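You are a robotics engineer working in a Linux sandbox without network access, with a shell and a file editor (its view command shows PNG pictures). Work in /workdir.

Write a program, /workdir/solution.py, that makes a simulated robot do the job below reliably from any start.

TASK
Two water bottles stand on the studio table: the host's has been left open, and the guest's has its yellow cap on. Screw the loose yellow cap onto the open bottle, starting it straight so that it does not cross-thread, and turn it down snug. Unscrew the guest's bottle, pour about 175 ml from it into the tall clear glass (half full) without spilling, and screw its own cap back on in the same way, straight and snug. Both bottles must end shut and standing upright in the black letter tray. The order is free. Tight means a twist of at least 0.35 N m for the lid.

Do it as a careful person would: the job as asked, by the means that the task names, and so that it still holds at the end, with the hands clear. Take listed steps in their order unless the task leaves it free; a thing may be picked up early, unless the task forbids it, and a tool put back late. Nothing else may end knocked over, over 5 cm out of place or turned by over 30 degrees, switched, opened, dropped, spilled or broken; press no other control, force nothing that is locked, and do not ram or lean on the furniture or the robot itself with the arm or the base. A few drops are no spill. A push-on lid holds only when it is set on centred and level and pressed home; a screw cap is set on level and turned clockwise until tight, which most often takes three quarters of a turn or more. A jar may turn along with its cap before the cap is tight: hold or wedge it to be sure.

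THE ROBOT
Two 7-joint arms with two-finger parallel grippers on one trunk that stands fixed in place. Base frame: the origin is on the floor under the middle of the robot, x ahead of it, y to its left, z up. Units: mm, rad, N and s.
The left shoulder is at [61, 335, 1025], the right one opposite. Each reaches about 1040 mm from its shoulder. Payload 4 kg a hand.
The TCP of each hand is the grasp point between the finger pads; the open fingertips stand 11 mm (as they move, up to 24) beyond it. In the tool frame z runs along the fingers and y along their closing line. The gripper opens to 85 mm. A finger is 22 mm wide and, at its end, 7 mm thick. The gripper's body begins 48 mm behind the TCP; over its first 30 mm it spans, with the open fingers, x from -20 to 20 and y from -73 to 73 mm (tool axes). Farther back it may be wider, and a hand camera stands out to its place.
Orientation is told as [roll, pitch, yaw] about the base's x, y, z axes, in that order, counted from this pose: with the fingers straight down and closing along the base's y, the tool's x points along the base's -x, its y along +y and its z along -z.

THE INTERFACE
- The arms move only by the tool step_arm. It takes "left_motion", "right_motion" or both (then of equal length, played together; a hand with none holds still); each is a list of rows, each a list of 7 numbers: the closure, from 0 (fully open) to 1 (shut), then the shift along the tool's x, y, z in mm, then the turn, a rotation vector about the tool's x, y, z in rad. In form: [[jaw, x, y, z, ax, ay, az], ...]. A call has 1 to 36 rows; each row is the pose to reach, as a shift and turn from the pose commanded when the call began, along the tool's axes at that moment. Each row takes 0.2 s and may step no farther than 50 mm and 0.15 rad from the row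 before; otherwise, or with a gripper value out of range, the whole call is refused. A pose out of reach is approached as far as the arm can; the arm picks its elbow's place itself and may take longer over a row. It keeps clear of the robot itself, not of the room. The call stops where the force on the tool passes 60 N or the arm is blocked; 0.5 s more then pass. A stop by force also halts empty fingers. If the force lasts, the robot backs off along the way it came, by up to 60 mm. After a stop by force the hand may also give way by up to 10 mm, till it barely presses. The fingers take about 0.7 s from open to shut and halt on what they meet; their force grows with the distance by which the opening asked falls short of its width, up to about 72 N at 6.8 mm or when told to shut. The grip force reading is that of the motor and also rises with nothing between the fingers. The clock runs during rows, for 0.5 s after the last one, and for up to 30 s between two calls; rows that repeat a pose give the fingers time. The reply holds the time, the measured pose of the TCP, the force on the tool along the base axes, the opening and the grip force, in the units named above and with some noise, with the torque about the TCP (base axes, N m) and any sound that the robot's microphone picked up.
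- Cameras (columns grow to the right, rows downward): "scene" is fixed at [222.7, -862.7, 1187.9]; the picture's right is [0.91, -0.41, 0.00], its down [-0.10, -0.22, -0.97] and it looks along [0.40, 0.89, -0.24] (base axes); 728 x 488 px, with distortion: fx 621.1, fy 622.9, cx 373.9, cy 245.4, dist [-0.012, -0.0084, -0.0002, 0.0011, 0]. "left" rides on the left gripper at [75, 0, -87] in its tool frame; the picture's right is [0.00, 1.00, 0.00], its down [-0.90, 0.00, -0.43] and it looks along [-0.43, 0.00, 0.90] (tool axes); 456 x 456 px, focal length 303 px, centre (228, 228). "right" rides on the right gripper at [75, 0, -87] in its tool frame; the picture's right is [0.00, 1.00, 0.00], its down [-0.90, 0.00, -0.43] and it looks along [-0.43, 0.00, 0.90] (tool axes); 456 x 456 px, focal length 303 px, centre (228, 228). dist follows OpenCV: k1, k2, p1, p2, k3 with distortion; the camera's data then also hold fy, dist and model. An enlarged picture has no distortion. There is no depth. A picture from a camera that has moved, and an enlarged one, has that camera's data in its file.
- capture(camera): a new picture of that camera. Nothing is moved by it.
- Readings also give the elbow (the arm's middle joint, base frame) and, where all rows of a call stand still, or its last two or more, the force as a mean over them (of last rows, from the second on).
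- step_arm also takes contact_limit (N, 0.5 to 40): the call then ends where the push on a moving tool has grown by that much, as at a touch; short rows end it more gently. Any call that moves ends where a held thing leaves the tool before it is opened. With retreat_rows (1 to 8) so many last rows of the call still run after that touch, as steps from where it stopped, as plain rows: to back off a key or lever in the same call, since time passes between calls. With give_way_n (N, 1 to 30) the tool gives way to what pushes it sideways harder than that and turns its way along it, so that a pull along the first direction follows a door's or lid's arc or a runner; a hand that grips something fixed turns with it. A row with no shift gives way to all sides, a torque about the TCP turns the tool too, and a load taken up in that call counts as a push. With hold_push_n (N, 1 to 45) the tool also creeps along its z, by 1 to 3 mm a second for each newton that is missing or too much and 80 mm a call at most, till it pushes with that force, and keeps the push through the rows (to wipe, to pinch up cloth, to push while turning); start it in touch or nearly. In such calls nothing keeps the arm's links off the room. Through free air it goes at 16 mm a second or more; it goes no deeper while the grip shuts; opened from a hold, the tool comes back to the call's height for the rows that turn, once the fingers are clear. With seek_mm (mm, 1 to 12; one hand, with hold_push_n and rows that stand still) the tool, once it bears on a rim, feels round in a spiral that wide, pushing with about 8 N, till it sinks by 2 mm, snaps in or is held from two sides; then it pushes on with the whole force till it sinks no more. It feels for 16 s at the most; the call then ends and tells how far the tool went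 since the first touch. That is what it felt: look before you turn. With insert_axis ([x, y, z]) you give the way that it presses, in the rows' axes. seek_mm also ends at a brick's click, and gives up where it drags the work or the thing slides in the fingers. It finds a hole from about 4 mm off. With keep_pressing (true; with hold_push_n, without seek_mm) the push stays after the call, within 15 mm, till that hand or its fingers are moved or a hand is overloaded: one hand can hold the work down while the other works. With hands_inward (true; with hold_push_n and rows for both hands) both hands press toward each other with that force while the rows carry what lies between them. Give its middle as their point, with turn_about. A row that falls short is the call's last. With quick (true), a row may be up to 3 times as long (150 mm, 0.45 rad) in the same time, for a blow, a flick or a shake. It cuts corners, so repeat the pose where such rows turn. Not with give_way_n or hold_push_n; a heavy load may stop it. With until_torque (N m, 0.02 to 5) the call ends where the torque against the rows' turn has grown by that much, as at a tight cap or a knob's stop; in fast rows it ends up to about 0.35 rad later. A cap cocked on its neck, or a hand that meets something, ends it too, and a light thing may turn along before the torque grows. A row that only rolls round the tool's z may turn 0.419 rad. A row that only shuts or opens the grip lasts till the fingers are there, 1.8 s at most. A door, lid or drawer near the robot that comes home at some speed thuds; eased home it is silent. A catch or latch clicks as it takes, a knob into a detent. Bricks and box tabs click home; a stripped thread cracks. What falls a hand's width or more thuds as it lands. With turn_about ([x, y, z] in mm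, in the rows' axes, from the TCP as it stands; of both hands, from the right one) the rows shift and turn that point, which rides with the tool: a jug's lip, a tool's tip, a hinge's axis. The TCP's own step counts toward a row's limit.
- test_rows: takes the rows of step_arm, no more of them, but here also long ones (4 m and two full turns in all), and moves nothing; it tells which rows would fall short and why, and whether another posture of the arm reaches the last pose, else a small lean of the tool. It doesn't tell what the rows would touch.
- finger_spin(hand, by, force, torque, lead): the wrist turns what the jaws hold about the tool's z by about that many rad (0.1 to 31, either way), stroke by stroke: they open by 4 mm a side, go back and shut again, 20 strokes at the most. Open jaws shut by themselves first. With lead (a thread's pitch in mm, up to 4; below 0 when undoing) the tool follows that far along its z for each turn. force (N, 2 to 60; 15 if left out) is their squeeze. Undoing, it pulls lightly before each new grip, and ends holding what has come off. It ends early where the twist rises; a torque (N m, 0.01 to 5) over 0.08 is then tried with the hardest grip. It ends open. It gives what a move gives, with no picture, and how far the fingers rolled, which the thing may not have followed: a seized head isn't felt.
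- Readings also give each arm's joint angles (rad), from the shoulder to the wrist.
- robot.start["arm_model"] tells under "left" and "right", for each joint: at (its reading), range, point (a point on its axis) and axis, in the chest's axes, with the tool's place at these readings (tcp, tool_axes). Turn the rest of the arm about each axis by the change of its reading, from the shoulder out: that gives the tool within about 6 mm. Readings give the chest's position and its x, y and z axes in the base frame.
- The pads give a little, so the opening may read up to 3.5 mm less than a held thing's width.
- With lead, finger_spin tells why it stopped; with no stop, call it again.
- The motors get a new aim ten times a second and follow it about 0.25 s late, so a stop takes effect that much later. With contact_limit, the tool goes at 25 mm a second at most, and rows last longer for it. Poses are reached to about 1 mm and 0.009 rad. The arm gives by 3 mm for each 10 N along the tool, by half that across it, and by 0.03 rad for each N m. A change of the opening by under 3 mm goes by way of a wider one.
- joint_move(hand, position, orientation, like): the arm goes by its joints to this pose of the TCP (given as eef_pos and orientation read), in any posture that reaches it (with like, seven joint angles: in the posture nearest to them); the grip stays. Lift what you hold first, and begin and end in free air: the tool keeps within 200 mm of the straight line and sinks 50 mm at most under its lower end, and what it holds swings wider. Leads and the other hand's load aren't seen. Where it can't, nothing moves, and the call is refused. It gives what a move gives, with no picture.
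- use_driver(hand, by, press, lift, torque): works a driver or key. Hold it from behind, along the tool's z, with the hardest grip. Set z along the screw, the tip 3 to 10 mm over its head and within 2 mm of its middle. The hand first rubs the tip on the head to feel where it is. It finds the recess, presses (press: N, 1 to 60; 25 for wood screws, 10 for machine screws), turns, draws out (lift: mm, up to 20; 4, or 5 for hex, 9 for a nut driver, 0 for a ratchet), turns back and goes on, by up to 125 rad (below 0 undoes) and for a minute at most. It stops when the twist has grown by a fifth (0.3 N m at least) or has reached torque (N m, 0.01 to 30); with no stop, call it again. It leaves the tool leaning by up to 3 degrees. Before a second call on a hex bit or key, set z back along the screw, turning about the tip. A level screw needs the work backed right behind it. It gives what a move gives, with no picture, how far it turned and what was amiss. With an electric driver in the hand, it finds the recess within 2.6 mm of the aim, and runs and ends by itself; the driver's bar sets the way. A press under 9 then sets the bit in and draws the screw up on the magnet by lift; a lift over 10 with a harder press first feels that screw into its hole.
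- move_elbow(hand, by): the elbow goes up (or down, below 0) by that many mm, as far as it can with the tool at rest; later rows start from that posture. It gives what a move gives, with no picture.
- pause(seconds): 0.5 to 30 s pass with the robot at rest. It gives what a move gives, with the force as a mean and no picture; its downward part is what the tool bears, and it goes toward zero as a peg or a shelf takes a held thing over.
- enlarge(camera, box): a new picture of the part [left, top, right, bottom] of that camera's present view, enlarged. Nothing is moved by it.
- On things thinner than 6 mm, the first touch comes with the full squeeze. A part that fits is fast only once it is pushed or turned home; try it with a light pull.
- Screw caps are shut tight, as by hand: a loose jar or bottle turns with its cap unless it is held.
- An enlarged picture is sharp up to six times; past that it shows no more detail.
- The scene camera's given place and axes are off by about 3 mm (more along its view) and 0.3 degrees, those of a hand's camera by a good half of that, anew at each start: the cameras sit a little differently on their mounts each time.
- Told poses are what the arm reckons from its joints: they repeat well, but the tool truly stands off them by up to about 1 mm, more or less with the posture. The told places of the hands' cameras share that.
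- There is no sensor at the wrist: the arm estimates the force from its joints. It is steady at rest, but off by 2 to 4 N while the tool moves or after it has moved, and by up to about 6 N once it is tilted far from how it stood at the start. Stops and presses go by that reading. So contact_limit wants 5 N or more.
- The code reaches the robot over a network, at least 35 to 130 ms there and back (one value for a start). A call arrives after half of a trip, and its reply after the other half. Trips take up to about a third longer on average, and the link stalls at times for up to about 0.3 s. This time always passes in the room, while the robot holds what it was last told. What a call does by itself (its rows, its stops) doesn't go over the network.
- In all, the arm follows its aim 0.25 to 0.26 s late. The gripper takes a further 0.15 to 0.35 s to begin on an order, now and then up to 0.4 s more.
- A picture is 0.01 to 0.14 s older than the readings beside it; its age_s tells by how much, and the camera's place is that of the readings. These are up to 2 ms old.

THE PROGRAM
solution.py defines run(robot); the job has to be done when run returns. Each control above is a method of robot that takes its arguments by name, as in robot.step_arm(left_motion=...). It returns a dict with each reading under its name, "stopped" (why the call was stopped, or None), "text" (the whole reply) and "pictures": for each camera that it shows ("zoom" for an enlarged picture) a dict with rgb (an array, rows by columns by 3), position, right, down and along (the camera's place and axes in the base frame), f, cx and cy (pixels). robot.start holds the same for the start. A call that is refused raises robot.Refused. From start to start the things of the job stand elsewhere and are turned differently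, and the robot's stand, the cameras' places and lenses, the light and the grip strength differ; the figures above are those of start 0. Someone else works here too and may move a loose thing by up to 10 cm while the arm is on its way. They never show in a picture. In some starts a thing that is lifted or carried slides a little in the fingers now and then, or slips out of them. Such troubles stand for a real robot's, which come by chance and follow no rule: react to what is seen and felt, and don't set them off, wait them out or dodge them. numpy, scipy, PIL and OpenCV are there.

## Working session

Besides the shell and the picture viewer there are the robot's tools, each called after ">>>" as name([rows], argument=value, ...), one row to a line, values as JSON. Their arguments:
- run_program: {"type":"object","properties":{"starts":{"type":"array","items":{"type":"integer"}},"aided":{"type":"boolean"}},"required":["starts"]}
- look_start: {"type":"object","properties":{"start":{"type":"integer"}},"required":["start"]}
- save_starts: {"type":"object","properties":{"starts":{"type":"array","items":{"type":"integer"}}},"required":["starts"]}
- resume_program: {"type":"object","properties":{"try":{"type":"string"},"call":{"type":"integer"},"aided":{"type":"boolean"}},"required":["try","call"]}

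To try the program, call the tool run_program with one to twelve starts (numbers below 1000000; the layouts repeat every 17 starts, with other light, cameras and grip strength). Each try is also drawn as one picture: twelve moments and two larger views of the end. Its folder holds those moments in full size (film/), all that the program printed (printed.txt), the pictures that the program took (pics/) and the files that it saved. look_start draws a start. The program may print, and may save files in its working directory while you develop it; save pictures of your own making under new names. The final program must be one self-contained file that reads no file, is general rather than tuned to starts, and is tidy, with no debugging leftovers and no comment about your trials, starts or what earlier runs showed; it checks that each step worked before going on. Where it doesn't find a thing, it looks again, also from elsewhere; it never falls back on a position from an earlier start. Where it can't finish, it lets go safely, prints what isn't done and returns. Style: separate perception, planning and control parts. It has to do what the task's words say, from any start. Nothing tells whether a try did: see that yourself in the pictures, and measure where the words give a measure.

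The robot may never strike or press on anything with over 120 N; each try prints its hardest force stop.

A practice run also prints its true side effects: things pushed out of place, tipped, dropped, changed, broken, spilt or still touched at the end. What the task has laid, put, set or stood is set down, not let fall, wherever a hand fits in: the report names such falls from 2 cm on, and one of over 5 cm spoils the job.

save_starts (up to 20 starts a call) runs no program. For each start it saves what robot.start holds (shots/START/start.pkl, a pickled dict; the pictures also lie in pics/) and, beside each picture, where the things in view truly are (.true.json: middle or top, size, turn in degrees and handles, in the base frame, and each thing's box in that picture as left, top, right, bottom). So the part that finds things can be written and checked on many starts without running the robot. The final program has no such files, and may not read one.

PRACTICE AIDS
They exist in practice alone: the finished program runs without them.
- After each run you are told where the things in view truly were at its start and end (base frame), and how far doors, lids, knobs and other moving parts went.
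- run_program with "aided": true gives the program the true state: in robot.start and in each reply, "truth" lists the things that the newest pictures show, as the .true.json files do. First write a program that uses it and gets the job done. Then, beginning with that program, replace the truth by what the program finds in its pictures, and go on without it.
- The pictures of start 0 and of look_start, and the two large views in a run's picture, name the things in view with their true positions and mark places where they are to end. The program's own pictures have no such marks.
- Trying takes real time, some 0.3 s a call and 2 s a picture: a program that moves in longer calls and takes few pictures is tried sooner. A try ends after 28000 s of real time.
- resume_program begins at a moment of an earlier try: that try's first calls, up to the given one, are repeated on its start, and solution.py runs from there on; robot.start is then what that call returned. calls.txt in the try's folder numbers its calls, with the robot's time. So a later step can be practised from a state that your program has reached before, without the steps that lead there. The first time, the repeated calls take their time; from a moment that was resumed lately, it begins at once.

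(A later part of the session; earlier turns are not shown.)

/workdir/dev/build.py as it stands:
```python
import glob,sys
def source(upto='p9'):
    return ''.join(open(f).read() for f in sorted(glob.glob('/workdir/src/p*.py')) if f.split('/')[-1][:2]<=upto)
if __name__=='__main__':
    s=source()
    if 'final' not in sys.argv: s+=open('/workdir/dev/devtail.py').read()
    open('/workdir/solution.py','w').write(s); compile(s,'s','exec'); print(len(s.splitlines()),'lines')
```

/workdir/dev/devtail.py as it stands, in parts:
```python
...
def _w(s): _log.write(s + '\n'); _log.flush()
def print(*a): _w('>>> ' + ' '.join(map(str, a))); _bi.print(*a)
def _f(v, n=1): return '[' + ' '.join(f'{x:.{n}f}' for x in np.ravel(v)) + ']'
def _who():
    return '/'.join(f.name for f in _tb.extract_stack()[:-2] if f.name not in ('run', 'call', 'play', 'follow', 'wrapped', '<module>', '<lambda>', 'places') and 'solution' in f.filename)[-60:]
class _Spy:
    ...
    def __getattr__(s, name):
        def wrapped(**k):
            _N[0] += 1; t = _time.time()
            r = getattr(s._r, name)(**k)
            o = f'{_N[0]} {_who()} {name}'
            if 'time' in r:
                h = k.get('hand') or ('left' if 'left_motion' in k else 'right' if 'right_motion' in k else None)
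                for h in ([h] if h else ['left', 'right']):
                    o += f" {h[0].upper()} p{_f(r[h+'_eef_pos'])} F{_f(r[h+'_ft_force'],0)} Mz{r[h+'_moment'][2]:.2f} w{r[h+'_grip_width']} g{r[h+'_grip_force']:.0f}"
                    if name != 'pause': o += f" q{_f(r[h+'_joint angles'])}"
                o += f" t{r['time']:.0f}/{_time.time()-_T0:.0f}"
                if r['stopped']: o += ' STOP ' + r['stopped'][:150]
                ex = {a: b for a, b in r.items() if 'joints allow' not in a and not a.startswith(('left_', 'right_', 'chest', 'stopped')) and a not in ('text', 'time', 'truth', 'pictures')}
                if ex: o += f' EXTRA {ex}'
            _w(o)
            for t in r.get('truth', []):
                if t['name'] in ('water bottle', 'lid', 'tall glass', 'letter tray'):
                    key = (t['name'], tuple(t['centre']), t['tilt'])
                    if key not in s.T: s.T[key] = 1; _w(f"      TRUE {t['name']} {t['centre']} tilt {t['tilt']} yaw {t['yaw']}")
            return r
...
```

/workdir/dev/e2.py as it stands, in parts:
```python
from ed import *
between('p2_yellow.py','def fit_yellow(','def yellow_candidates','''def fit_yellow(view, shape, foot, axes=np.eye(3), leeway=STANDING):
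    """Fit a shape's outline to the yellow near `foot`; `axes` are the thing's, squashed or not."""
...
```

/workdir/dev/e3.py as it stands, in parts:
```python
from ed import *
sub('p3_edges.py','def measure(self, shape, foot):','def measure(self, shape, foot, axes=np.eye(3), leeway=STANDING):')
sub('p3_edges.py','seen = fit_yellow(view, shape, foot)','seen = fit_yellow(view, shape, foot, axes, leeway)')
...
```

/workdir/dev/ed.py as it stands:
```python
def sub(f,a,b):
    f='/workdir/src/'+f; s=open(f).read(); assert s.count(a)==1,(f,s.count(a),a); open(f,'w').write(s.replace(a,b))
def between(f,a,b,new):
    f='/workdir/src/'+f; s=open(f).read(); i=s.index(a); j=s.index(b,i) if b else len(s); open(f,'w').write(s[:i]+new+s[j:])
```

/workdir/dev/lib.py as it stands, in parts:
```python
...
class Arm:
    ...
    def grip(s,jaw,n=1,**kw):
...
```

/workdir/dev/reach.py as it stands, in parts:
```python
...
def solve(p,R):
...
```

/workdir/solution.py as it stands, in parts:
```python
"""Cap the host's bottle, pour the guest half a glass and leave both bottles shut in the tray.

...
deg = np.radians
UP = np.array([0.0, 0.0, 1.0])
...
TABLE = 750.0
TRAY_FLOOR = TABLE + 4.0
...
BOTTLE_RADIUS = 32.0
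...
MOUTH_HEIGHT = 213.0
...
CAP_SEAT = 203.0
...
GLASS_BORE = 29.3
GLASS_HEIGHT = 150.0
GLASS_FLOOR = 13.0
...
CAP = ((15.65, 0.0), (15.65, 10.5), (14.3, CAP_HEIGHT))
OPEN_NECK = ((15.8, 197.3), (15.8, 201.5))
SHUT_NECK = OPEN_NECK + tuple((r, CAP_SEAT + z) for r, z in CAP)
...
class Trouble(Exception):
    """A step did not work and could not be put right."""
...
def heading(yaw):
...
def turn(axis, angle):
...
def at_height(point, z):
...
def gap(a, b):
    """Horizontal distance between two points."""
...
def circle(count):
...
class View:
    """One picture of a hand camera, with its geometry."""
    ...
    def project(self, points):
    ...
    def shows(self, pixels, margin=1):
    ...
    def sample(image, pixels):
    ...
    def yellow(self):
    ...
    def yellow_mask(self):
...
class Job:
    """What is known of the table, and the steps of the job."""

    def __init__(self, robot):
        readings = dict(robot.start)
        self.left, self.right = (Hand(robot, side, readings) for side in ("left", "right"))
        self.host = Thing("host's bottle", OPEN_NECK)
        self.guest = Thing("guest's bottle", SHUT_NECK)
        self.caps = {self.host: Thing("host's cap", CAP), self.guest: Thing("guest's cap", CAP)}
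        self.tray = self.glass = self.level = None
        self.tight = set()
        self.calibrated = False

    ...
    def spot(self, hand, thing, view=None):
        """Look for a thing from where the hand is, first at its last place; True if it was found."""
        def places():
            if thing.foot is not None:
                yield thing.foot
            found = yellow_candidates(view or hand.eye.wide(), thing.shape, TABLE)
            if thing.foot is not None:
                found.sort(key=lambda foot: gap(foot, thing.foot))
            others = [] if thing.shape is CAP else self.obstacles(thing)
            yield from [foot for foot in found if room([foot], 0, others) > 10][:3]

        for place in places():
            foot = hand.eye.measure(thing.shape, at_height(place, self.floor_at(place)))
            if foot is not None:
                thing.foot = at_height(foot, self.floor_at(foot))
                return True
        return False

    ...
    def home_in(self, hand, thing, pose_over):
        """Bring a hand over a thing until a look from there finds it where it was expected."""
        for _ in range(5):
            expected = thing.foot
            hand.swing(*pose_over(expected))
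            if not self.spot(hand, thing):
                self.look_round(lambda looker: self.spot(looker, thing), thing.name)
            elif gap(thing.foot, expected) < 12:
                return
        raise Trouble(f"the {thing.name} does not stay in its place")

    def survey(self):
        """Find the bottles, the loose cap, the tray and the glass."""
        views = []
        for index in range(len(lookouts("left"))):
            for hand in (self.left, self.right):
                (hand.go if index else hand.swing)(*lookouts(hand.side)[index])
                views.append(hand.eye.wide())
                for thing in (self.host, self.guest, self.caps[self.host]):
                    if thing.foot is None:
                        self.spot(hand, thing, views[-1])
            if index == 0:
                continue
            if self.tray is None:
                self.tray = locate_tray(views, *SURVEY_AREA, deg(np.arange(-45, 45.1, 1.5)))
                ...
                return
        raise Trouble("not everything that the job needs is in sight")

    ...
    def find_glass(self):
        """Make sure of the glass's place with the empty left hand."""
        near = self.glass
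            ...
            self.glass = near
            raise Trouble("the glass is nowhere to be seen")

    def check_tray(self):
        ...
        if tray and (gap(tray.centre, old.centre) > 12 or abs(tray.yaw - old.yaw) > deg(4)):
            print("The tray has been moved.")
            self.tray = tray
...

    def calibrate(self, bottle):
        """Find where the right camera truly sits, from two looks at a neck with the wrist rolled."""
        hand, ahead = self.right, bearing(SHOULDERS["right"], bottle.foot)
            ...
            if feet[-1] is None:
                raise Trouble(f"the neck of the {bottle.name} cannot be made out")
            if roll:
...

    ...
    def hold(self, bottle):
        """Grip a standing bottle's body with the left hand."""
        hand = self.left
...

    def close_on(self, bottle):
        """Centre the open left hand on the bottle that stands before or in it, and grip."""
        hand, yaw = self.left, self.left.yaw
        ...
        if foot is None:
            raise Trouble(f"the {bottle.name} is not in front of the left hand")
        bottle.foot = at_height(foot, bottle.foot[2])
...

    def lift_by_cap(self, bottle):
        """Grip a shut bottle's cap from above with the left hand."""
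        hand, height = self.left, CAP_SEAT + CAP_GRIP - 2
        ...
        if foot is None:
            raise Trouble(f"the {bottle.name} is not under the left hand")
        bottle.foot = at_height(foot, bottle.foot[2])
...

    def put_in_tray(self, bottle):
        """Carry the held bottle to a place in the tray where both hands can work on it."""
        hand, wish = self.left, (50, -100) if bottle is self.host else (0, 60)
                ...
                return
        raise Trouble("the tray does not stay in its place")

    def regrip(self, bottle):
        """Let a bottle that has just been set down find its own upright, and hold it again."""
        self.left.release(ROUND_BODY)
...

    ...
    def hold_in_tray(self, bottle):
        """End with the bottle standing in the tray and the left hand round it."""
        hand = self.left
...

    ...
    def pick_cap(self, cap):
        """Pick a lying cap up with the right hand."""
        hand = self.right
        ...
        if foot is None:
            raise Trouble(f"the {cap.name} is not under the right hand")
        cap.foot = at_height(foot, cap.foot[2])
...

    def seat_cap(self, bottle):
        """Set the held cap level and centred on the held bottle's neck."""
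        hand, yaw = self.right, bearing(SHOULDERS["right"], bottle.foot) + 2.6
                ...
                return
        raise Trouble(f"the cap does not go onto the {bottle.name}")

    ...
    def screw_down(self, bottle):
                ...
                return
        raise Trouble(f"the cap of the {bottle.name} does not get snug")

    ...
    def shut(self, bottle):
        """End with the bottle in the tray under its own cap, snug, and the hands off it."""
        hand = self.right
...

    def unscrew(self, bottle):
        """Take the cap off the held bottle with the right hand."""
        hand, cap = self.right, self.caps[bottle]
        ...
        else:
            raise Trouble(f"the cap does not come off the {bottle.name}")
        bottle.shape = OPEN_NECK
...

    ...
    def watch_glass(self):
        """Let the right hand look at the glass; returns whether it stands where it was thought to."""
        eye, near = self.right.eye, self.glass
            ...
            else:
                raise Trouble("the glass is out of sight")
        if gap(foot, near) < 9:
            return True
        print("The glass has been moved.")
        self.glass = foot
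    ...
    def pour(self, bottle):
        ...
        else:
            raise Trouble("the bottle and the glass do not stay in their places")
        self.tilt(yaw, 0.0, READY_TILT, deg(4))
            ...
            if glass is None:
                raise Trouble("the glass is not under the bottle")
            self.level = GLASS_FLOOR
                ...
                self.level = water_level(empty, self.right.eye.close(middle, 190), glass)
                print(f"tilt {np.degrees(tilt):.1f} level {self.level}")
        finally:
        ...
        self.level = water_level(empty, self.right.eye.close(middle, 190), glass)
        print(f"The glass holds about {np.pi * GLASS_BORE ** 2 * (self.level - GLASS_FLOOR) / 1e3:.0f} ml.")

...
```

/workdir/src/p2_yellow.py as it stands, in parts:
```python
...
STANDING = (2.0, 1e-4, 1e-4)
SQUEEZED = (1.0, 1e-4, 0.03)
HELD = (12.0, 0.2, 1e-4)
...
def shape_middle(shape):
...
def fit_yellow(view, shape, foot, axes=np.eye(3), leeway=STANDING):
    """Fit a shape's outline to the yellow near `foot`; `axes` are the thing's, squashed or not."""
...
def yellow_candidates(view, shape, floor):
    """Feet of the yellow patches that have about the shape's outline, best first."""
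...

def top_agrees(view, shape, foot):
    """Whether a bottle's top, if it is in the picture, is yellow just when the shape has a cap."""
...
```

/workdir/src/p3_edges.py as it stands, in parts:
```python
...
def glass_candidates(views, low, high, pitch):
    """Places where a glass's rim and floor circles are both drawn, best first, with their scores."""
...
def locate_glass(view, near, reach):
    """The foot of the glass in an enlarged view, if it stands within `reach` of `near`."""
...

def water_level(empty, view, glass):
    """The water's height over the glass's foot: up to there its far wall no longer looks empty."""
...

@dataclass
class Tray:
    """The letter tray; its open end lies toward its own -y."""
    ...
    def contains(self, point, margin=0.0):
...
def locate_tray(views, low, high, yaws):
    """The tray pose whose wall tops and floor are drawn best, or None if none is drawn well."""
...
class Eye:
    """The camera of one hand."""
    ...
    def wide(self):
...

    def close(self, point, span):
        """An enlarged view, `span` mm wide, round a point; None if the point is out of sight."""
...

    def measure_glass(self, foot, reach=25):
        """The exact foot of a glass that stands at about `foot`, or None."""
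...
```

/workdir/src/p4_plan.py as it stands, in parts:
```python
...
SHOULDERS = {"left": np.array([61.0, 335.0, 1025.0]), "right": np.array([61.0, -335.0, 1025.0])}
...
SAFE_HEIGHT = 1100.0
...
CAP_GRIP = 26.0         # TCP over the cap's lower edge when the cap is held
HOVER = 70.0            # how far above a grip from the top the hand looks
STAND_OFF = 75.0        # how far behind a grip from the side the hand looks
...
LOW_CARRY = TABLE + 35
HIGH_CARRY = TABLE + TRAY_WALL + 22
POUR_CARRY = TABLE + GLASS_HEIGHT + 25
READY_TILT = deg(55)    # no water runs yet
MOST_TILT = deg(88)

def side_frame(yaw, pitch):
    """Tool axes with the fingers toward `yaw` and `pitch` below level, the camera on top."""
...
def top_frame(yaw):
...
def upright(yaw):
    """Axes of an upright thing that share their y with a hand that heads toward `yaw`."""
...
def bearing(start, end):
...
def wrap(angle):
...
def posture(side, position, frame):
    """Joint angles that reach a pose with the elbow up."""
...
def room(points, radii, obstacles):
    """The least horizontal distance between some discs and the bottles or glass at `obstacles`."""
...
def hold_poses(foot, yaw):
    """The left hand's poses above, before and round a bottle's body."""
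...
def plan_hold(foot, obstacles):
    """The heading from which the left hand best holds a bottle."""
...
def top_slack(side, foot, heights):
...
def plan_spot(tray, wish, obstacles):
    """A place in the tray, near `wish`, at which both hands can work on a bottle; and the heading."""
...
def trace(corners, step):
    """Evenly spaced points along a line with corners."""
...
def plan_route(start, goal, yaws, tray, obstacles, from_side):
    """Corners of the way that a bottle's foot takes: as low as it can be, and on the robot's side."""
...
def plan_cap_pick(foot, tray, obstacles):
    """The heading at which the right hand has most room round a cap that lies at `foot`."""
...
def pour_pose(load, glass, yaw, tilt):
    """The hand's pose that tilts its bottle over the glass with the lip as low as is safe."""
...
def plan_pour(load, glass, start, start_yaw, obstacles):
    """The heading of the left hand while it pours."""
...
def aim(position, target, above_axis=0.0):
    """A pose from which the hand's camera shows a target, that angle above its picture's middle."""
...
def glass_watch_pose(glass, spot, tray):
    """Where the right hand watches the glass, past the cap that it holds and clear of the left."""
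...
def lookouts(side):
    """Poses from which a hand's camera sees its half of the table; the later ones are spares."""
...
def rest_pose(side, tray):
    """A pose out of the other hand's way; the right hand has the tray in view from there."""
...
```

View /tmp/m.png

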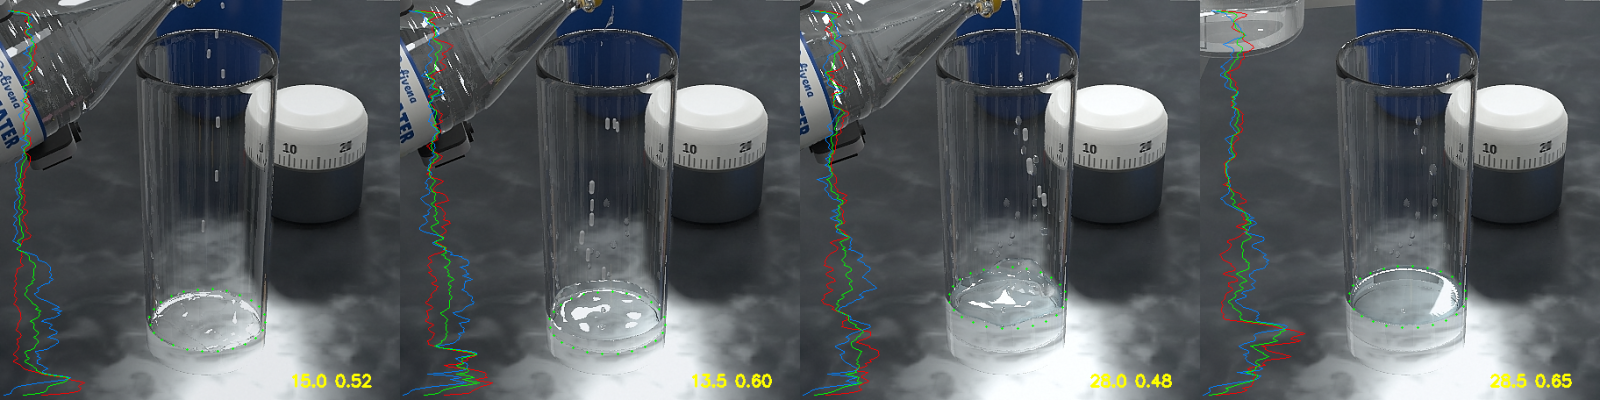

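```bash
cd /workdir/dev; cat > e4.py <<'EOF'
from ed import *
# perception
between('p2_yellow.py','def top_agrees',None,'''def yellow_on_top(view, foot):
    """Whether a bottle's mouth is covered by yellow."""
    top = view.project(foot + MOUTH_HEIGHT * UP + np.vstack([r * circle(12) for r in (2, 5, 8)]))
    return view.sample(view.yellow_mask.astype(np.float32), top).mean() > 0.8
''')
between('p3_edges.py','def water_level','@dataclass\nclass Tray','''def water_level(before, view, glass, low, high):
    """The height between `low` and `high` at which a new edge runs round the glass's bore."""
    def slope(patch):
        rise = gaussian_filter1d(patch, 2.0, axis=0, order=1)
        return np.linalg.norm(gaussian_filter1d(rise, 1.0, axis=1), axis=2)

    heights = np.arange(GLASS_FLOOR - 3, GLASS_HEIGHT - 30, 0.5)
    away, score = np.arctan2(*(glass - view.eye)[1::-1]), 0
    for side in (away, away + np.pi):
        arc = np.array([heading(side + angle) for angle in np.linspace(-1.1, 1.1, 67)])
        pixels = view.project(glass + GLASS_BORE * arc + heights[:, None, None] * UP)
        new, old = (np.log(view.sample(picture.rgb, pixels) + 20) for picture in (view, before))
        edges = np.minimum(slope(new), slope(new - old))
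        score = score + (edges / (edges + max(3 * np.median(edges), 0.01))).mean(1)
    return float(heights[np.argmax(score * (heights >= low) * (heights <= high))])


''')
between('p3_edges.py','    def close(self, point','    def measure_glass','''    def enlarged(self, point, span):
        """An enlarged picture, `span` mm wide, round a point in the tool's axes; None if out of sight."""
        local = self.axes @ (point - self.place)
        size, f = self.model.size, self.model.f
        pixel = self.model.centre + f * local[:2] / max(local[2], 1e-3)
        if local[2] < 20 or not self.model.shows(pixel, 0):
            return None
        half = int(np.clip(span / 2 * f / local[2], size.min() / 12, size.min() / 2))
        corner = np.clip(pixel.astype(int) - half, 0, size - 2 * half)
        box = [int(v) for v in (*corner, *(corner + 2 * half))]
        return self.robot.enlarge(camera=self.hand.side, box=box)["pictures"]["zoom"]

    def close(self, point, span):
        """An enlarged view round a point, or None."""
        picture = self.enlarged(self.hand.frame.T @ (point - self.hand.position), span)
        return picture and self.view(picture)

    def close_in_hand(self, point, span):
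        """The same for a point in the tool's axes, as a view in those axes."""
        picture = self.enlarged(point, span)
        mount = dict(zip(("position", "right", "down", "along"), (self.place, *self.axes)))
        return picture and View({**picture, **mount}, self.shift)

    def measure(self, shape, foot, axes=np.eye(3), leeway=STANDING, check_top=False):
        """The exact foot of an upright yellow part that stands at about `foot`, or None.

        With `check_top`, a bottle must also be capped just when the shape is.
        """
        view = self.close(foot + shape_middle(shape) * UP, 64)
        if view is None:
            return None
        seen = fit_yellow(view, shape, foot, axes, leeway)
        if seen.support < 0.6 or abs(seen.foot[2] - foot[2]) > 10:
            return None
        if check_top and shape is not CAP and yellow_on_top(view, seen.foot) != (shape is SHUT_NECK):
            return None
        return seen.foot

''')
sub('p4_plan.py','MOST_TILT = deg(88)','MOST_TILT = deg(86)')
EOF
python3 e4.py
cat > ../src/p5_hand.py <<'EOF'


# ---------------------------------------------------------------- control

OPEN, ROUND_BODY, ROUND_CAP, LOOSE_ON_CAP = 0.0, 0.1, 0.42, 0.53
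ON_BODY, ON_CAP, HARD_ON_CAP = 0.39, 0.71, 0.73
BODY_WIDTHS, CAP_WIDTHS = (54.5, 66.0), (28.5, 35.0)
REFERENCE = np.diag([-1.0, 1.0, -1.0])


@dataclass(eq=False)
class Thing:
    """A cap or a bottle, known by its yellow part, and where it last stood."""
    name: str
    shape: tuple
    foot: np.ndarray = None


@dataclass
class Load:
    """How a held thing sits in the hand, in the tool's axes."""
    thing: Thing
    shape: tuple
    foot: np.ndarray
    axes: np.ndarray
    squash: np.ndarray
    fit_offset: np.ndarray = 0.0
    fit_tilt: float = 0.0
    slid: np.ndarray = 0.0
    leaned: float = 0.0

    def has_slid(self, distance, angle):
        return np.linalg.norm(self.slid) > distance or abs(self.leaned) > angle


def ease(rows):
    """Shares of a way that starts and ends slowly and is nowhere faster than one of `rows` rows."""
    count = int(rows * np.pi / 2) + 1
    return (1 - np.cos(np.pi * np.arange(1, count + 1) / count)) / 2


class Hand:
    """One arm with its gripper and camera."""

    def __init__(self, robot, side, readings):
        self.robot, self.side, self.readings = robot, side, readings
        self.jaw = OPEN
        self.load = None
        self.eye = Eye(robot, self)

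    def read(self, name):
        return np.array(self.readings[f"{self.side}_{name}"], float)

    @property
    def position(self):
        return self.read("eef_pos")

    @property
    def frame(self):
        return Rotation.from_euler("xyz", self.read("orientation")).as_matrix() @ REFERENCE

    @property
    def yaw(self):
        return wrap(bearing((0, 0), self.frame[:, 1]) + np.pi / 2)

    @property
    def sideways(self):
        return self.frame[2, 2] > -0.5

    # Moving

    def call(self, control, **arguments):
        """Use a control of the robot; returns why it stopped early, or None."""
        reply = getattr(self.robot, control)(**arguments)
        self.readings.update(reply)
        if self.load and self.read("grip_force") < 8:
            thing = self.load.thing
            thing.foot, self.load = at_height(self.load_foot, thing.foot[2]), None
            raise Trouble(f"the {thing.name} slipped out of the {self.side} hand")
        return reply["stopped"]

    def pause(self, seconds):
        self.call("pause", seconds=seconds)

    def play(self, poses, **options):
        """Pass through poses, one to a row; returns why the hand stopped early, or None."""
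        position, frame = self.position, self.frame
        for first in range(0, len(poses), 36):
            rows, spin = [], np.zeros(3)
            for target, axes in poses[first:first + 36]:
                short = Rotation.from_matrix(frame.T @ axes).as_rotvec()
                long = short - 2 * np.pi * short / max(np.linalg.norm(short), 1e-9)
                spin = min(short, long, key=lambda way: np.linalg.norm(way - spin))
                rows.append([self.jaw, *map(float, frame.T @ (target - position)), *map(float, spin)])
            stopped = self.call("step_arm", **{f"{self.side}_motion": rows}, **options)
            if stopped:
                return stopped
            position, frame = target, axes
        return None

    def check_arrival(self, position, stopped):
        if stopped or np.linalg.norm(self.position - position) > 8:
            raise Trouble(f"the {self.side} hand did not get through: {stopped or 'out of reach'}")

    def follow(self, poses):
        """Pass through poses, which has to bring the hand to the last one."""
        self.check_arrival(poses[-1][0], self.play(poses))

    def line(self, position, frame, step, eased=True):
        """Poses on the straight way to a pose."""
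        start, axes = self.position, self.frame
        spin = Rotation.from_matrix(axes.T @ frame).as_rotvec()
        rows = max(np.linalg.norm(position - start) / step, np.linalg.norm(spin) / 0.14)
        shares = ease(rows) if eased else np.linspace(0, 1, int(rows) + 2)[1:]
        return [(start + share * (position - start), axes @ turn(spin, share)) for share in shares]

    def go(self, position, frame=None):
        frame = self.frame if frame is None else frame
        self.follow(self.line(position, frame, 25 if self.load else 45))

    def go_exactly(self, position, frame):
        for _ in range(3):
            self.go(position, frame)
            if gap(self.position, position) < 0.4:
                return

    def try_swing(self, position, frame):
        angles = Rotation.from_matrix(frame @ REFERENCE).as_euler("xyz")
        try:
            stopped = self.call("joint_move", hand=self.side, position=position.tolist(),
                                orientation=angles.tolist(),
                                like=posture(self.side, position, frame).tolist())
        except self.robot.Refused:
            return False
        self.check_arrival(position, stopped)
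        return True

    def swing(self, position, frame):
        """Go to a pose high above the table, if possible by the joints and with the elbow up."""
        if self.try_swing(position, frame):
            return
        between = at_height((self.position + position) / 2, SAFE_HEIGHT + 40)
        plain = side_frame(bearing(SHOULDERS[self.side], between), deg(75))
        if not (self.try_swing(between, plain) and self.try_swing(position, frame)):
            self.go(position, frame)

    def feel(self, position, frame=None, step=1.5, limit=6):
        """Move gently toward a pose; returns whether the hand met something on the way."""
        frame = self.frame if frame is None else frame
        return bool(self.play(self.line(position, frame, step, eased=False), contact_limit=limit))

    def creep(self, position, frame):
        """Move to a pose beside or round a thing, where nothing should be met."""
        if self.feel(position, frame, 5, 9) and self.feel(position, frame, 2, 9):
            raise Trouble(f"the {self.side} hand met something on its way in")

    def roll_poses(self, angle, step, rise=0.0):
        """Poses that turn the hand anticlockwise, seen from above, about the thing that it holds."""
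        position, frame = self.position, self.frame
        pivot = self.load_foot if self.load else position
        turns = np.linspace(0, angle, int(abs(angle) / step) + 2)[1:]
        return [(pivot + turn(UP, a) @ (position - pivot) + rise * a * UP, turn(UP, a) @ frame)
                for a in turns]

    def withdraw(self):
        """Rise clear of everything, first opening and backing off if nothing is held."""
        if not self.load and self.sideways and self.position[2] < SAFE_HEIGHT - 20:
            self.release(OPEN)
            self.go(self.position - STAND_OFF * heading(self.yaw))
        elif not self.load and self.jaw > LOOSE_ON_CAP:
            self.release(LOOSE_ON_CAP)
        if self.position[2] < SAFE_HEIGHT - 5:
            self.go(at_height(self.position, SAFE_HEIGHT))

    # Gripping

    def set_jaw(self, jaw):
        if jaw != self.jaw:
            self.jaw = jaw
            self.play([(self.position, self.frame)])

    def release(self, jaw):
        self.load = None
        self.set_jaw(jaw)

    def take(self, thing, jaw):
        """Grip a thing that stands upright between the fingers; a bottle's body gives a little."""
        self.set_jaw(jaw)
        self.pause(0.5)
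        width, (least, most) = self.read("grip_width"), BODY_WIDTHS if self.sideways else CAP_WIDTHS
        if not least < width < most or self.read("grip_force") < 12:
            raise Trouble(f"the {self.side} hand did not get hold of the {thing.name}")
        squash = min(1.0, width / (2 * BOTTLE_RADIUS - 1)) if self.sideways else 1.0
        self.load = Load(thing, OPEN_NECK if self.sideways else thing.shape,
                         self.frame.T @ (thing.foot - self.position) * [1, 0, 1],
                         self.frame.T @ upright(self.yaw), np.array([1, squash, 1]))

    @property
    def load_foot(self):
        return self.position + self.frame @ self.load.foot

    @property
    def load_axes(self):
        return self.frame @ self.load.axes * self.load.squash

    def sight_load(self):
        """How far the held thing's yellow part looks off its known place, and how it leans."""
        load = self.load
        middle = shape_middle(load.shape) * UP
        view = self.eye.close_in_hand(load.foot + load.axes @ middle, 64)
        for drop in (0, 22, 44) if view else ():
            foot = load.foot - drop * load.axes[:, 2]
            seen = fit_yellow(view, load.shape, foot, load.axes * load.squash, HELD)
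            if seen.support > 0.5:
                offset = seen.foot - load.foot + load.axes @ (turn([0, 1, 0], seen.tilt) @ middle - middle)
                return offset * [1, 0, 1], seen.tilt
        raise Trouble(f"the {load.thing.name} is not to be seen in the {self.side} hand")

    def learn_load(self):
        """See how the gripped thing looks while it is known to be upright."""
        offset, self.load.fit_tilt = self.sight_load()
        if self.load.shape is CAP:
            self.load.foot += offset
        else:
            self.load.fit_offset = offset

    def check_load(self):
        """Look at the held thing and note how it has slid; returns whether it has."""
        (offset, tilt), load = self.sight_load(), self.load
        shift, lean = offset - load.fit_offset, tilt - load.fit_tilt
        if np.linalg.norm(shift) < 0.8 and abs(lean) < deg(2):
            return False
        print(f"The {load.thing.name} has slid by {np.linalg.norm(shift):.1f} mm "
              f"and {np.degrees(lean):.1f} degrees.")
        middle = shape_middle(load.shape) * UP
        part = load.foot + load.axes @ middle + shift
        load.axes = load.axes @ turn([0, 1, 0], lean)
        load.foot = part - load.axes @ middle
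        load.slid, load.leaned = load.slid + shift, load.leaned + lean
        return True

    # Carrying

    def pose_for(self, foot, yaw):
        """The pose that puts the held thing upright with its foot at `foot`."""
        frame = upright(yaw) @ self.load.axes.T
        return foot - frame @ self.load.foot, frame

    def carry(self, corners, yaw=None):
        """Take the held thing's foot along a line with corners, turning to `yaw` on the way."""
        points, start = trace([self.load_foot, *corners], 1), self.yaw
        change = 0.0 if yaw is None else wrap(yaw - start)
        lean = np.arccos(min(self.load_axes[2, 2], 1.0))
        if lean > deg(2):
            self.go(*self.pose_for(points[0], start))
        self.follow([self.pose_for(points[round(share * (len(points) - 1))], start + share * change)
                     for share in ease(max(len(points) / 22, abs(change) / 0.1))])

    def set_down(self, foot):
        """Lower the held thing until it stands at `foot`."""
        self.carry([foot + 25 * UP])
        self.check_load()
        self.carry([foot + 7 * UP])
        for _ in range(3):
            if self.feel(*self.pose_for(foot - 9 * UP, self.yaw)) and self.load_foot[2] < foot[2] + 5:
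                self.load.thing.foot = at_height(self.load_foot, foot[2])
                return
        raise Trouble(f"the {self.load.thing.name} did not come to stand")

    def feel_down(self, floor):
        """Lower the held thing by touch alone, however it may hang, and let go of it."""
        goal = self.position + (floor - 9 - self.load_foot[2]) * UP
        if self.feel(goal, step=3):
            self.feel(goal, step=1)
        self.load.thing.foot = at_height(self.load_foot, floor)
        self.release(OPEN if self.sideways else ROUND_CAP)
EOF
cat > ../src/p6_job.py <<'EOF'


SURVEY_AREA = ((250.0, -650.0), (880.0, 720.0))
POUR_LEVEL = GLASS_FLOOR + 175e3 / (np.pi * GLASS_BORE ** 2)
LEVEL_PER_TILT = 8.5 / deg(1)
THREAD_LEAD = 4.0 / (2 * np.pi)
SNUG = 0.55
ATTEMPTS = 5


class Job:
    """What is known of the table, and the steps of the job."""

    def __init__(self, robot):
        readings = dict(robot.start)
        self.mishaps = (Trouble, robot.Refused)
        self.left, self.right = (Hand(robot, side, readings) for side in ("left", "right"))
        self.host = Thing("host's bottle", OPEN_NECK)
        self.guest = Thing("guest's bottle", SHUT_NECK)
        self.caps = {self.host: Thing("host's cap", CAP), self.guest: Thing("guest's cap", CAP)}
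        self.tray = self.glass = self.cap_place = None
        self.level = GLASS_FLOOR
        self.served = self.calibrated = False
        self.snug = set()

    # Finding things

    def floor_at(self, point):
        return TRAY_FLOOR if self.tray and self.tray.contains(point) else TABLE

    def obstacles(self, *apart_from):
        standing = [b.foot for b in (self.host, self.guest) if b not in apart_from]
        return [foot for foot in (*standing, self.glass) if foot is not None]

    def in_tray(self, bottle):
        return self.tray.contains(bottle.foot, BOTTLE_RADIUS + 5)

    def rest(self, hand):
        pose = rest_pose(hand.side, self.tray)
        if np.linalg.norm(hand.position - pose[0]) > 10:
            hand.withdraw()
            hand.swing(*pose)

    def spot(self, hand, thing, view=None):
        """Look for a thing from where the hand is, first at its last place; True if it was found."""
        def places():
            if thing.foot is not None:
                yield thing.foot
            found = yellow_candidates(view or hand.eye.wide(), thing.shape, TABLE)
            if thing.foot is not None:
                found.sort(key=lambda foot: gap(foot, thing.foot))
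            others = [b.foot for b in (self.host, self.guest) if b is not thing and b.foot is not None]
            yield from [foot for foot in found if room([foot], 0, others) > 5][:3]

        for place in places():
            foot = hand.eye.measure(thing.shape, at_height(place, self.floor_at(place)),
                                    check_top=place is not thing.foot)
            if foot is not None:
                thing.foot = at_height(foot, self.floor_at(foot))
                return True
        return False

    def look_round(self, thing):
        """Take both hands from lookout to lookout until one of them sees a thing."""
        self.put_back()
        hands = (self.left, self.right) if thing.foot[1] > 0 else (self.right, self.left)
        for hand in hands:
            self.rest(hand)
        for hand in hands:
            for pose in lookouts(hand.side):
                hand.swing(*pose)
                if self.spot(hand, thing):
                    self.rest(hand)
                    return
            self.rest(hand)
        raise Trouble(f"the {thing.name} is nowhere to be seen")

    def home_in(self, hand, thing, pose_over):
        """Bring a hand over a thing until a look from there finds it where it was expected."""
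        for _ in range(5):
            expected = thing.foot
            hand.swing(*pose_over(expected))
            if not self.spot(hand, thing):
                self.look_round(thing)
            elif gap(thing.foot, expected) < 12:
                return
            print(f"The {thing.name} is {gap(thing.foot, expected):.0f} mm from where it was.")
        raise Trouble(f"the {thing.name} does not stay in its place")

    def survey(self):
        """Find the bottles, the loose cap, the tray and the glass."""
        things, views = (self.host, self.guest, self.caps[self.host]), []
        for index in range(len(lookouts("left"))):
            for hand in (self.left, self.right):
                (hand.go if index else hand.swing)(*lookouts(hand.side)[index])
                views.append(hand.eye.wide())
                for thing in things:
                    if thing.foot is None:
                        self.spot(hand, thing, views[-1])
            if index == 0:
                continue
            if self.tray is None:
                self.tray = locate_tray(views, *SURVEY_AREA, deg(np.arange(-45, 45.1, 1.5)))
            if self.tray and all(thing.foot is not None for thing in things) and self.pick_glass(views):
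                return
        raise Trouble("not everything that the job needs is in sight")

    def look_into(self, place, reach):
        """Let the empty left hand look down into what may be the glass; returns whether it is."""
        if place[1] < 100:
            self.rest(self.right)
        self.left.swing(*aim(at_height(place - [70, 0, 0], SAFE_HEIGHT + 20), place + GLASS_HEIGHT * UP))
        foot = self.left.eye.measure_glass(place, reach)
        if foot is not None:
            self.glass = foot
        return foot is not None

    def pick_glass(self, views):
        """Try the places that look most like the glass in some views."""
        bottles = [self.host.foot, self.guest.foot]
        places = [foot for score, foot in glass_candidates(views, *SURVEY_AREA, 1.5)
                  if score > 0.15 and room([foot], 0, bottles) > 20 and not self.tray.contains(foot)]
        return any(self.look_into(place, 12) for place in places[:3])

    def find_glass(self):
        """Make sure of the glass's place with the empty left hand."""
        if self.look_into(self.glass, 25):
            return
        views = []
        for pose in lookouts("left"):
            self.left.swing(*pose)
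            views.append(self.left.eye.wide())
            if len(views) > 1 and self.pick_glass(views):
                return
        raise Trouble("the glass is nowhere to be seen")

    def check_tray(self):
        """Let the resting right hand look at the tray again; returns whether it has been moved."""
        old = self.tray
        tray = locate_tray([self.right.eye.wide()], old.centre[:2] - 350, old.centre[:2] + 350,
                           old.yaw + deg(np.arange(-30, 30.1, 1.5)))
        if tray and (gap(tray.centre, old.centre) > 12 or abs(tray.yaw - old.yaw) > deg(4)):
            print("The tray has been moved.")
            self.tray = tray
        return self.tray is not old

    # Holding and carrying bottles

    def hold(self, bottle):
        """Grip a standing bottle's body with the left hand."""
        hand = self.left
        hand.release(OPEN)
        self.home_in(hand, bottle, lambda foot: hold_poses(foot, plan_hold(foot, self.obstacles(bottle)))[0])
        hand.go(*hold_poses(bottle.foot, hand.yaw)[1])
        self.close_on(bottle)

    def close_on(self, bottle):
        """Centre the open left hand on the bottle that stands before or in it, and grip."""
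        hand = self.left
        foot = hand.eye.measure(bottle.shape, bottle.foot)
        if foot is None:
            raise Trouble(f"the {bottle.name} is not in front of the left hand")
        bottle.foot = at_height(foot, bottle.foot[2])
        hand.creep(*hold_poses(bottle.foot, hand.yaw)[2])
        hand.take(bottle, ON_BODY)
        hand.learn_load()

    def regrip(self, bottle):
        """Let a bottle that has just been set down find its own upright, and hold it again."""
        self.left.release(ROUND_BODY)
        self.left.pause(0.7)
        self.close_on(bottle)

    def hold_by_cap(self, bottle):
        """Grip a shut bottle's cap from above with the left hand."""
        hand, height = self.left, CAP_SEAT + CAP_GRIP - 2
        hand.release(ROUND_CAP)
        self.home_in(hand, bottle, lambda foot: (at_height(foot, SAFE_HEIGHT - 20), top_frame(0)))
        hand.go(bottle.foot + (height + 35) * UP, top_frame(0))
        foot = hand.eye.measure(bottle.shape, bottle.foot)
        if foot is None:
            raise Trouble(f"the {bottle.name} is not under the left hand")
        bottle.foot = at_height(foot, bottle.foot[2])
        hand.creep(bottle.foot + height * UP, top_frame(0))
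        hand.take(bottle, HARD_ON_CAP)
        hand.learn_load()

    def lift(self, bottle):
        """Raise the held bottle a little and see that it has come along."""
        hand = self.left
        hand.carry([at_height(hand.load_foot, LOW_CARRY)])
        hand.check_load()
        if hand.load.has_slid(10 if hand.sideways else 5, deg(12)):
            raise Trouble(f"the {bottle.name} is sliding out of the left hand")

    def put_in_tray(self, bottle):
        """Carry the held bottle to a place in the tray where both hands can work on it."""
        hand, wish = self.left, (50, -100) if bottle is self.host else (0, 60)
        self.check_tray()
        self.lift(bottle)
        for _ in range(3):
            foot, yaw = plan_spot(self.tray, wish, self.obstacles(bottle))
            yaw = yaw if hand.sideways else hand.yaw
            route = plan_route(hand.load_foot, foot, (hand.yaw, yaw), self.tray,
                               self.obstacles(bottle), hand.sideways)
            if abs(route[0][2] - hand.load_foot[2]) > 10:
                hand.carry(route[:1])
            hand.carry(route[1:], yaw)
            if not self.check_tray():
                hand.set_down(foot)
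                return
        raise Trouble("the tray does not stay in its place")

    def hold_in_tray(self, bottle):
        """End with the bottle standing in the tray and the left hand round it."""
        hand = self.left
        if hand.load:
            return
        self.rest(self.right)
        by_cap = top_slack("left", bottle.foot, (980, SAFE_HEIGHT - 20)) > 0.1
        if not self.in_tray(bottle) and bottle.shape is SHUT_NECK and by_cap:
            self.find_glass()
            self.hold_by_cap(bottle)
            self.put_in_tray(bottle)
            hand.release(ROUND_CAP)
            hand.withdraw()
        if bottle is self.guest:
            self.find_glass()
        self.hold(bottle)
        if not self.in_tray(bottle):
            self.put_in_tray(bottle)
            self.regrip(bottle)

    def put_back(self):
        """Stand what the left hand holds on the spot, or else where it last stood, and let go."""
        hand = self.left
        if hand.load:
            bottle, here = hand.load.thing, hand.load_foot
            clear = (self.tray.contains(here, BOTTLE_RADIUS + 8)
                     and room([here], BOTTLE_RADIUS, self.obstacles(bottle)) > 0)
            if not clear and gap(here, bottle.foot) > 10:
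                height = max(here[2], HIGH_CARRY + 10)
                hand.carry([at_height(here, height)])
                hand.carry([at_height(bottle.foot, height)])
            hand.feel_down(self.floor_at(hand.load_foot))
        hand.withdraw()

    # Caps

    def measure_neck(self, bottle):
        """Where the held bottle stands, as the right hand sees it from above."""
        foot = self.right.eye.measure(bottle.shape, bottle.foot, self.left.load_axes, SQUEEZED)
        if foot is None:
            raise Trouble(f"the neck of the {bottle.name} cannot be made out")
        return foot

    def calibrate(self, bottle):
        """Find where the right camera truly sits, from two looks at a neck with the wrist rolled."""
        hand = self.right
        first, first_frame = self.measure_neck(bottle), hand.frame
        hand.follow(hand.roll_poses(-2.8, 0.14))
        second = self.measure_neck(bottle)
        error = np.linalg.solve((first_frame - hand.frame)[:2, :2], (first - second)[:2])
        if np.linalg.norm(error) > 5:
            raise Trouble(f"two looks at the {bottle.name} do not agree")
        hand.eye.shift[:2] -= error
        bottle.foot = at_height(first - first_frame[:, :2] @ error, bottle.foot[2])
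        self.calibrated = True

    def pick_cap(self, cap):
        """Pick a lying cap up with the right hand."""
        hand = self.right
        hand.release(ROUND_CAP)
        self.home_in(hand, cap, lambda foot: (
            at_height(foot, SAFE_HEIGHT), top_frame(plan_cap_pick(foot, self.tray, self.obstacles()))))
        frame = top_frame(hand.yaw)
        hand.go(cap.foot + (CAP_GRIP + 40) * UP, frame)
        foot = hand.eye.measure(CAP, cap.foot)
        if foot is None:
            raise Trouble(f"the {cap.name} is not under the right hand")
        self.cap_place = cap.foot = at_height(foot, cap.foot[2])
        hand.creep(cap.foot + CAP_GRIP * UP, frame)
        hand.take(cap, ON_CAP)
        hand.learn_load()
        hand.go(hand.position + 15 * UP)
        hand.check_load()
        if hand.load.has_slid(3, deg(5)):
            hand.feel_down(cap.foot[2])
            raise Trouble(f"the {cap.name} was sliding out of the right hand")
        hand.withdraw()

    def fetch_cap(self, bottle):
        """Get the held bottle's cap into the right hand, from its neck or from where it lies."""
        hand, cap = self.right, self.caps[bottle]
        ahead = bearing(SHOULDERS["right"], bottle.foot)
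        hand.swing(bottle.foot + (CAP_SEAT + CAP_GRIP + HOVER) * UP, top_frame(ahead + 1.4))
        if yellow_on_top(hand.eye.close(bottle.foot + MOUTH_HEIGHT * UP, 64), bottle.foot):
            self.unscrew(bottle)
            return
        bottle.shape = OPEN_NECK
        if not self.calibrated:
            self.calibrate(bottle)
        hand.withdraw()
        self.pick_cap(cap)

    def grip_on_neck(self, bottle, roll, jaw):
        """Roll the opened right hand round the cap on a neck, and grip it level and centred."""
        hand, cap = self.right, self.caps[bottle]
        cap.foot = at_height(bottle.foot, hand.load_foot[2])
        hand.release(LOOSE_ON_CAP)
        hand.go(cap.foot + CAP_GRIP * UP, top_frame(hand.yaw))
        if roll:
            hand.follow(hand.roll_poses(roll, 0.14))
        hand.take(cap, jaw)

    def unscrew(self, bottle):
        """Take the cap off the held bottle with the right hand."""
        hand, cap = self.right, self.caps[bottle]
        frame = top_frame(bearing(SHOULDERS["right"], bottle.foot) - 2.6)
        hand.release(LOOSE_ON_CAP)
        hand.swing(at_height(bottle.foot, SAFE_HEIGHT), frame)
        hand.go(bottle.foot + (CAP_SEAT + CAP_GRIP + 40) * UP, frame)
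        bottle.foot = at_height(self.measure_neck(bottle), bottle.foot[2])
        cap.foot = bottle.foot + CAP_SEAT * UP
        hand.creep(cap.foot + CAP_GRIP * UP, frame)
        hand.take(cap, HARD_ON_CAP)
        hand.learn_load()
        self.snug.discard(bottle)
        bottle.shape = OPEN_NECK
        for _ in range(3):
            hand.follow(hand.roll_poses(0.4, 0.05, THREAD_LEAD))
            hand.follow(hand.roll_poses(4.8, 0.14, THREAD_LEAD + 0.2))
            if not hand.feel(hand.position + 14 * UP, limit=8):
                break
            self.grip_on_neck(bottle, -5.2, HARD_ON_CAP)
        else:
            raise Trouble(f"the cap does not come off the {bottle.name}")
        hand.go(hand.position + (HOVER - 14) * UP)
        hand.check_load()
        bottle.foot = at_height(self.measure_neck(bottle), bottle.foot[2])
        self.left.load.foot = self.left.frame.T @ (bottle.foot - self.left.position) * [1, 0, 1]
        self.left.learn_load()
        hand.withdraw()

    def seat_cap(self, bottle):
        """Set the held cap level and centred on the held bottle's neck."""
        hand, yaw = self.right, bearing(SHOULDERS["right"], bottle.foot) + 2.6
        hand.swing(at_height(bottle.foot, SAFE_HEIGHT), top_frame(yaw))
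        hand.check_load()
        hand.go(*hand.pose_for(bottle.foot + (CAP_SEAT + HOVER) * UP, yaw))
        bottle.foot = at_height(self.measure_neck(bottle), bottle.foot[2])
        above = bottle.foot + (MOUTH_HEIGHT + 4) * UP
        hand.go(*hand.pose_for(above + 8 * UP, yaw))
        hand.check_load()
        hand.go_exactly(*hand.pose_for(above, yaw))
        for _ in range(3):
            met = hand.feel(*hand.pose_for(bottle.foot + (CAP_SEAT - 3) * UP, yaw), step=1.0)
            if met and hand.load_foot[2] < bottle.foot[2] + CAP_SEAT + 7.3:
                break
        else:
            raise Trouble(f"the cap does not go onto the {bottle.name}")
        if hand.load.has_slid(2.5, deg(3)):
            self.grip_on_neck(bottle, 0.0, ON_CAP)

    def run_down(self, bottle):
        """Turn the seated cap clockwise to the end of its thread; returns by how much."""
        hand, turned = self.right, 0.0
        for _ in range(3):
            for angle, step in ((4.1, 0.14), (1.2, 0.04)):
                start = hand.yaw
                stopped = hand.play(hand.roll_poses(-angle, step), hold_push_n=6, until_torque=0.45)
                turned += (start - hand.yaw + 0.3) % (2 * np.pi) - 0.3
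                if stopped:
                    return turned
            self.grip_on_neck(bottle, 5.3, ON_CAP)
        raise Trouble(f"the cap does not take the thread of the {bottle.name}")

    def tighten(self, bottle):
        """Turn the cap on in small steps until the hand feels a snug twist at rest."""
        hand = self.right
        hand.pause(0.5)
        slack_twist = hand.read("moment")[2]
        for _ in range(20):
            hand.play(hand.roll_poses(-0.014, 0.03))
            hand.pause(0.5)
            twist = hand.read("moment")[2] - slack_twist
            if twist > SNUG:
                return twist
        raise Trouble(f"the cap of the {bottle.name} does not get snug")

    def shut(self, bottle):
        """End with the bottle in the tray under its own cap, snug, and the hands off it."""
        hand = self.right
        if hand.load and hand.load.thing is not self.caps[bottle]:
            self.lay_cap_down()
        self.hold_in_tray(bottle)
        if not hand.load:
            self.fetch_cap(bottle)
            self.hold_in_tray(bottle)
        self.seat_cap(bottle)
        turned = self.run_down(bottle)
        if turned < deg(200):
            raise Trouble(f"the cap of the {bottle.name} jams after {np.degrees(turned):.0f} degrees")
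        twist = self.tighten(bottle)
        hand.release(LOOSE_ON_CAP)
        hand.go(bottle.foot + (CAP_SEAT + CAP_GRIP + HOVER) * UP)
        self.left.release(OPEN)
        if hand.eye.measure(SHUT_NECK, bottle.foot, check_top=True) is None:
            raise Trouble(f"the cap of the {bottle.name} does not look straight")
        print(f"The {bottle.name} is shut: {np.degrees(turned):.0f} degrees, {twist:.2f} N m.")
        bottle.shape = SHUT_NECK
        self.snug.add(bottle)
        self.rest(hand)
        self.left.withdraw()

    def lay_cap_down(self):
        """Lay the cap that the right hand holds where a cap has lain before."""
        hand, place = self.right, self.cap_place
        if place is None:
            raise Trouble("no free place for a cap is known")
        hand.swing(at_height(place, SAFE_HEIGHT), top_frame(plan_cap_pick(place, self.tray, self.obstacles())))
        hand.carry([place + 25 * UP])
        hand.feel_down(place[2])
        hand.withdraw()

    # Pouring

    def watch_glass(self):
        """Let the right hand look at the glass; returns whether it stands where it was thought to."""
        eye, near = self.right.eye, self.glass
        foot = eye.measure_glass(near)
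        if foot is None:
            places = glass_candidates([eye.wide()], near[:2] - 130, near[:2] + 130, 1.5)[:4]
            found = (eye.measure_glass(place, 12) for _, place in places)
            foot = next((foot for foot in found if foot is not None), None)
        if foot is None:
            raise Trouble("the glass is out of sight")
        if gap(foot, near) < 9:
            return True
        print("The glass has been moved.")
        self.glass = foot
        return False

    def bring_to_glass(self, bottle):
        """Hold the open bottle upright beside the glass's rim; returns the hand's heading."""
        hand = self.left
        self.right.swing(*glass_watch_pose(self.glass, bottle.foot, self.tray))
        self.lift(bottle)
        hand.carry([at_height(hand.load_foot, POUR_CARRY)])
        for _ in range(5):
            yaw = plan_pour(hand.load, self.glass, hand.position, hand.yaw, [self.host.foot])
            position, frame = pour_pose(hand.load, self.glass, yaw, 0.0)
            hand.carry([position + frame @ hand.load.foot], yaw)
            if not hand.check_load() and self.watch_glass():
                return yaw
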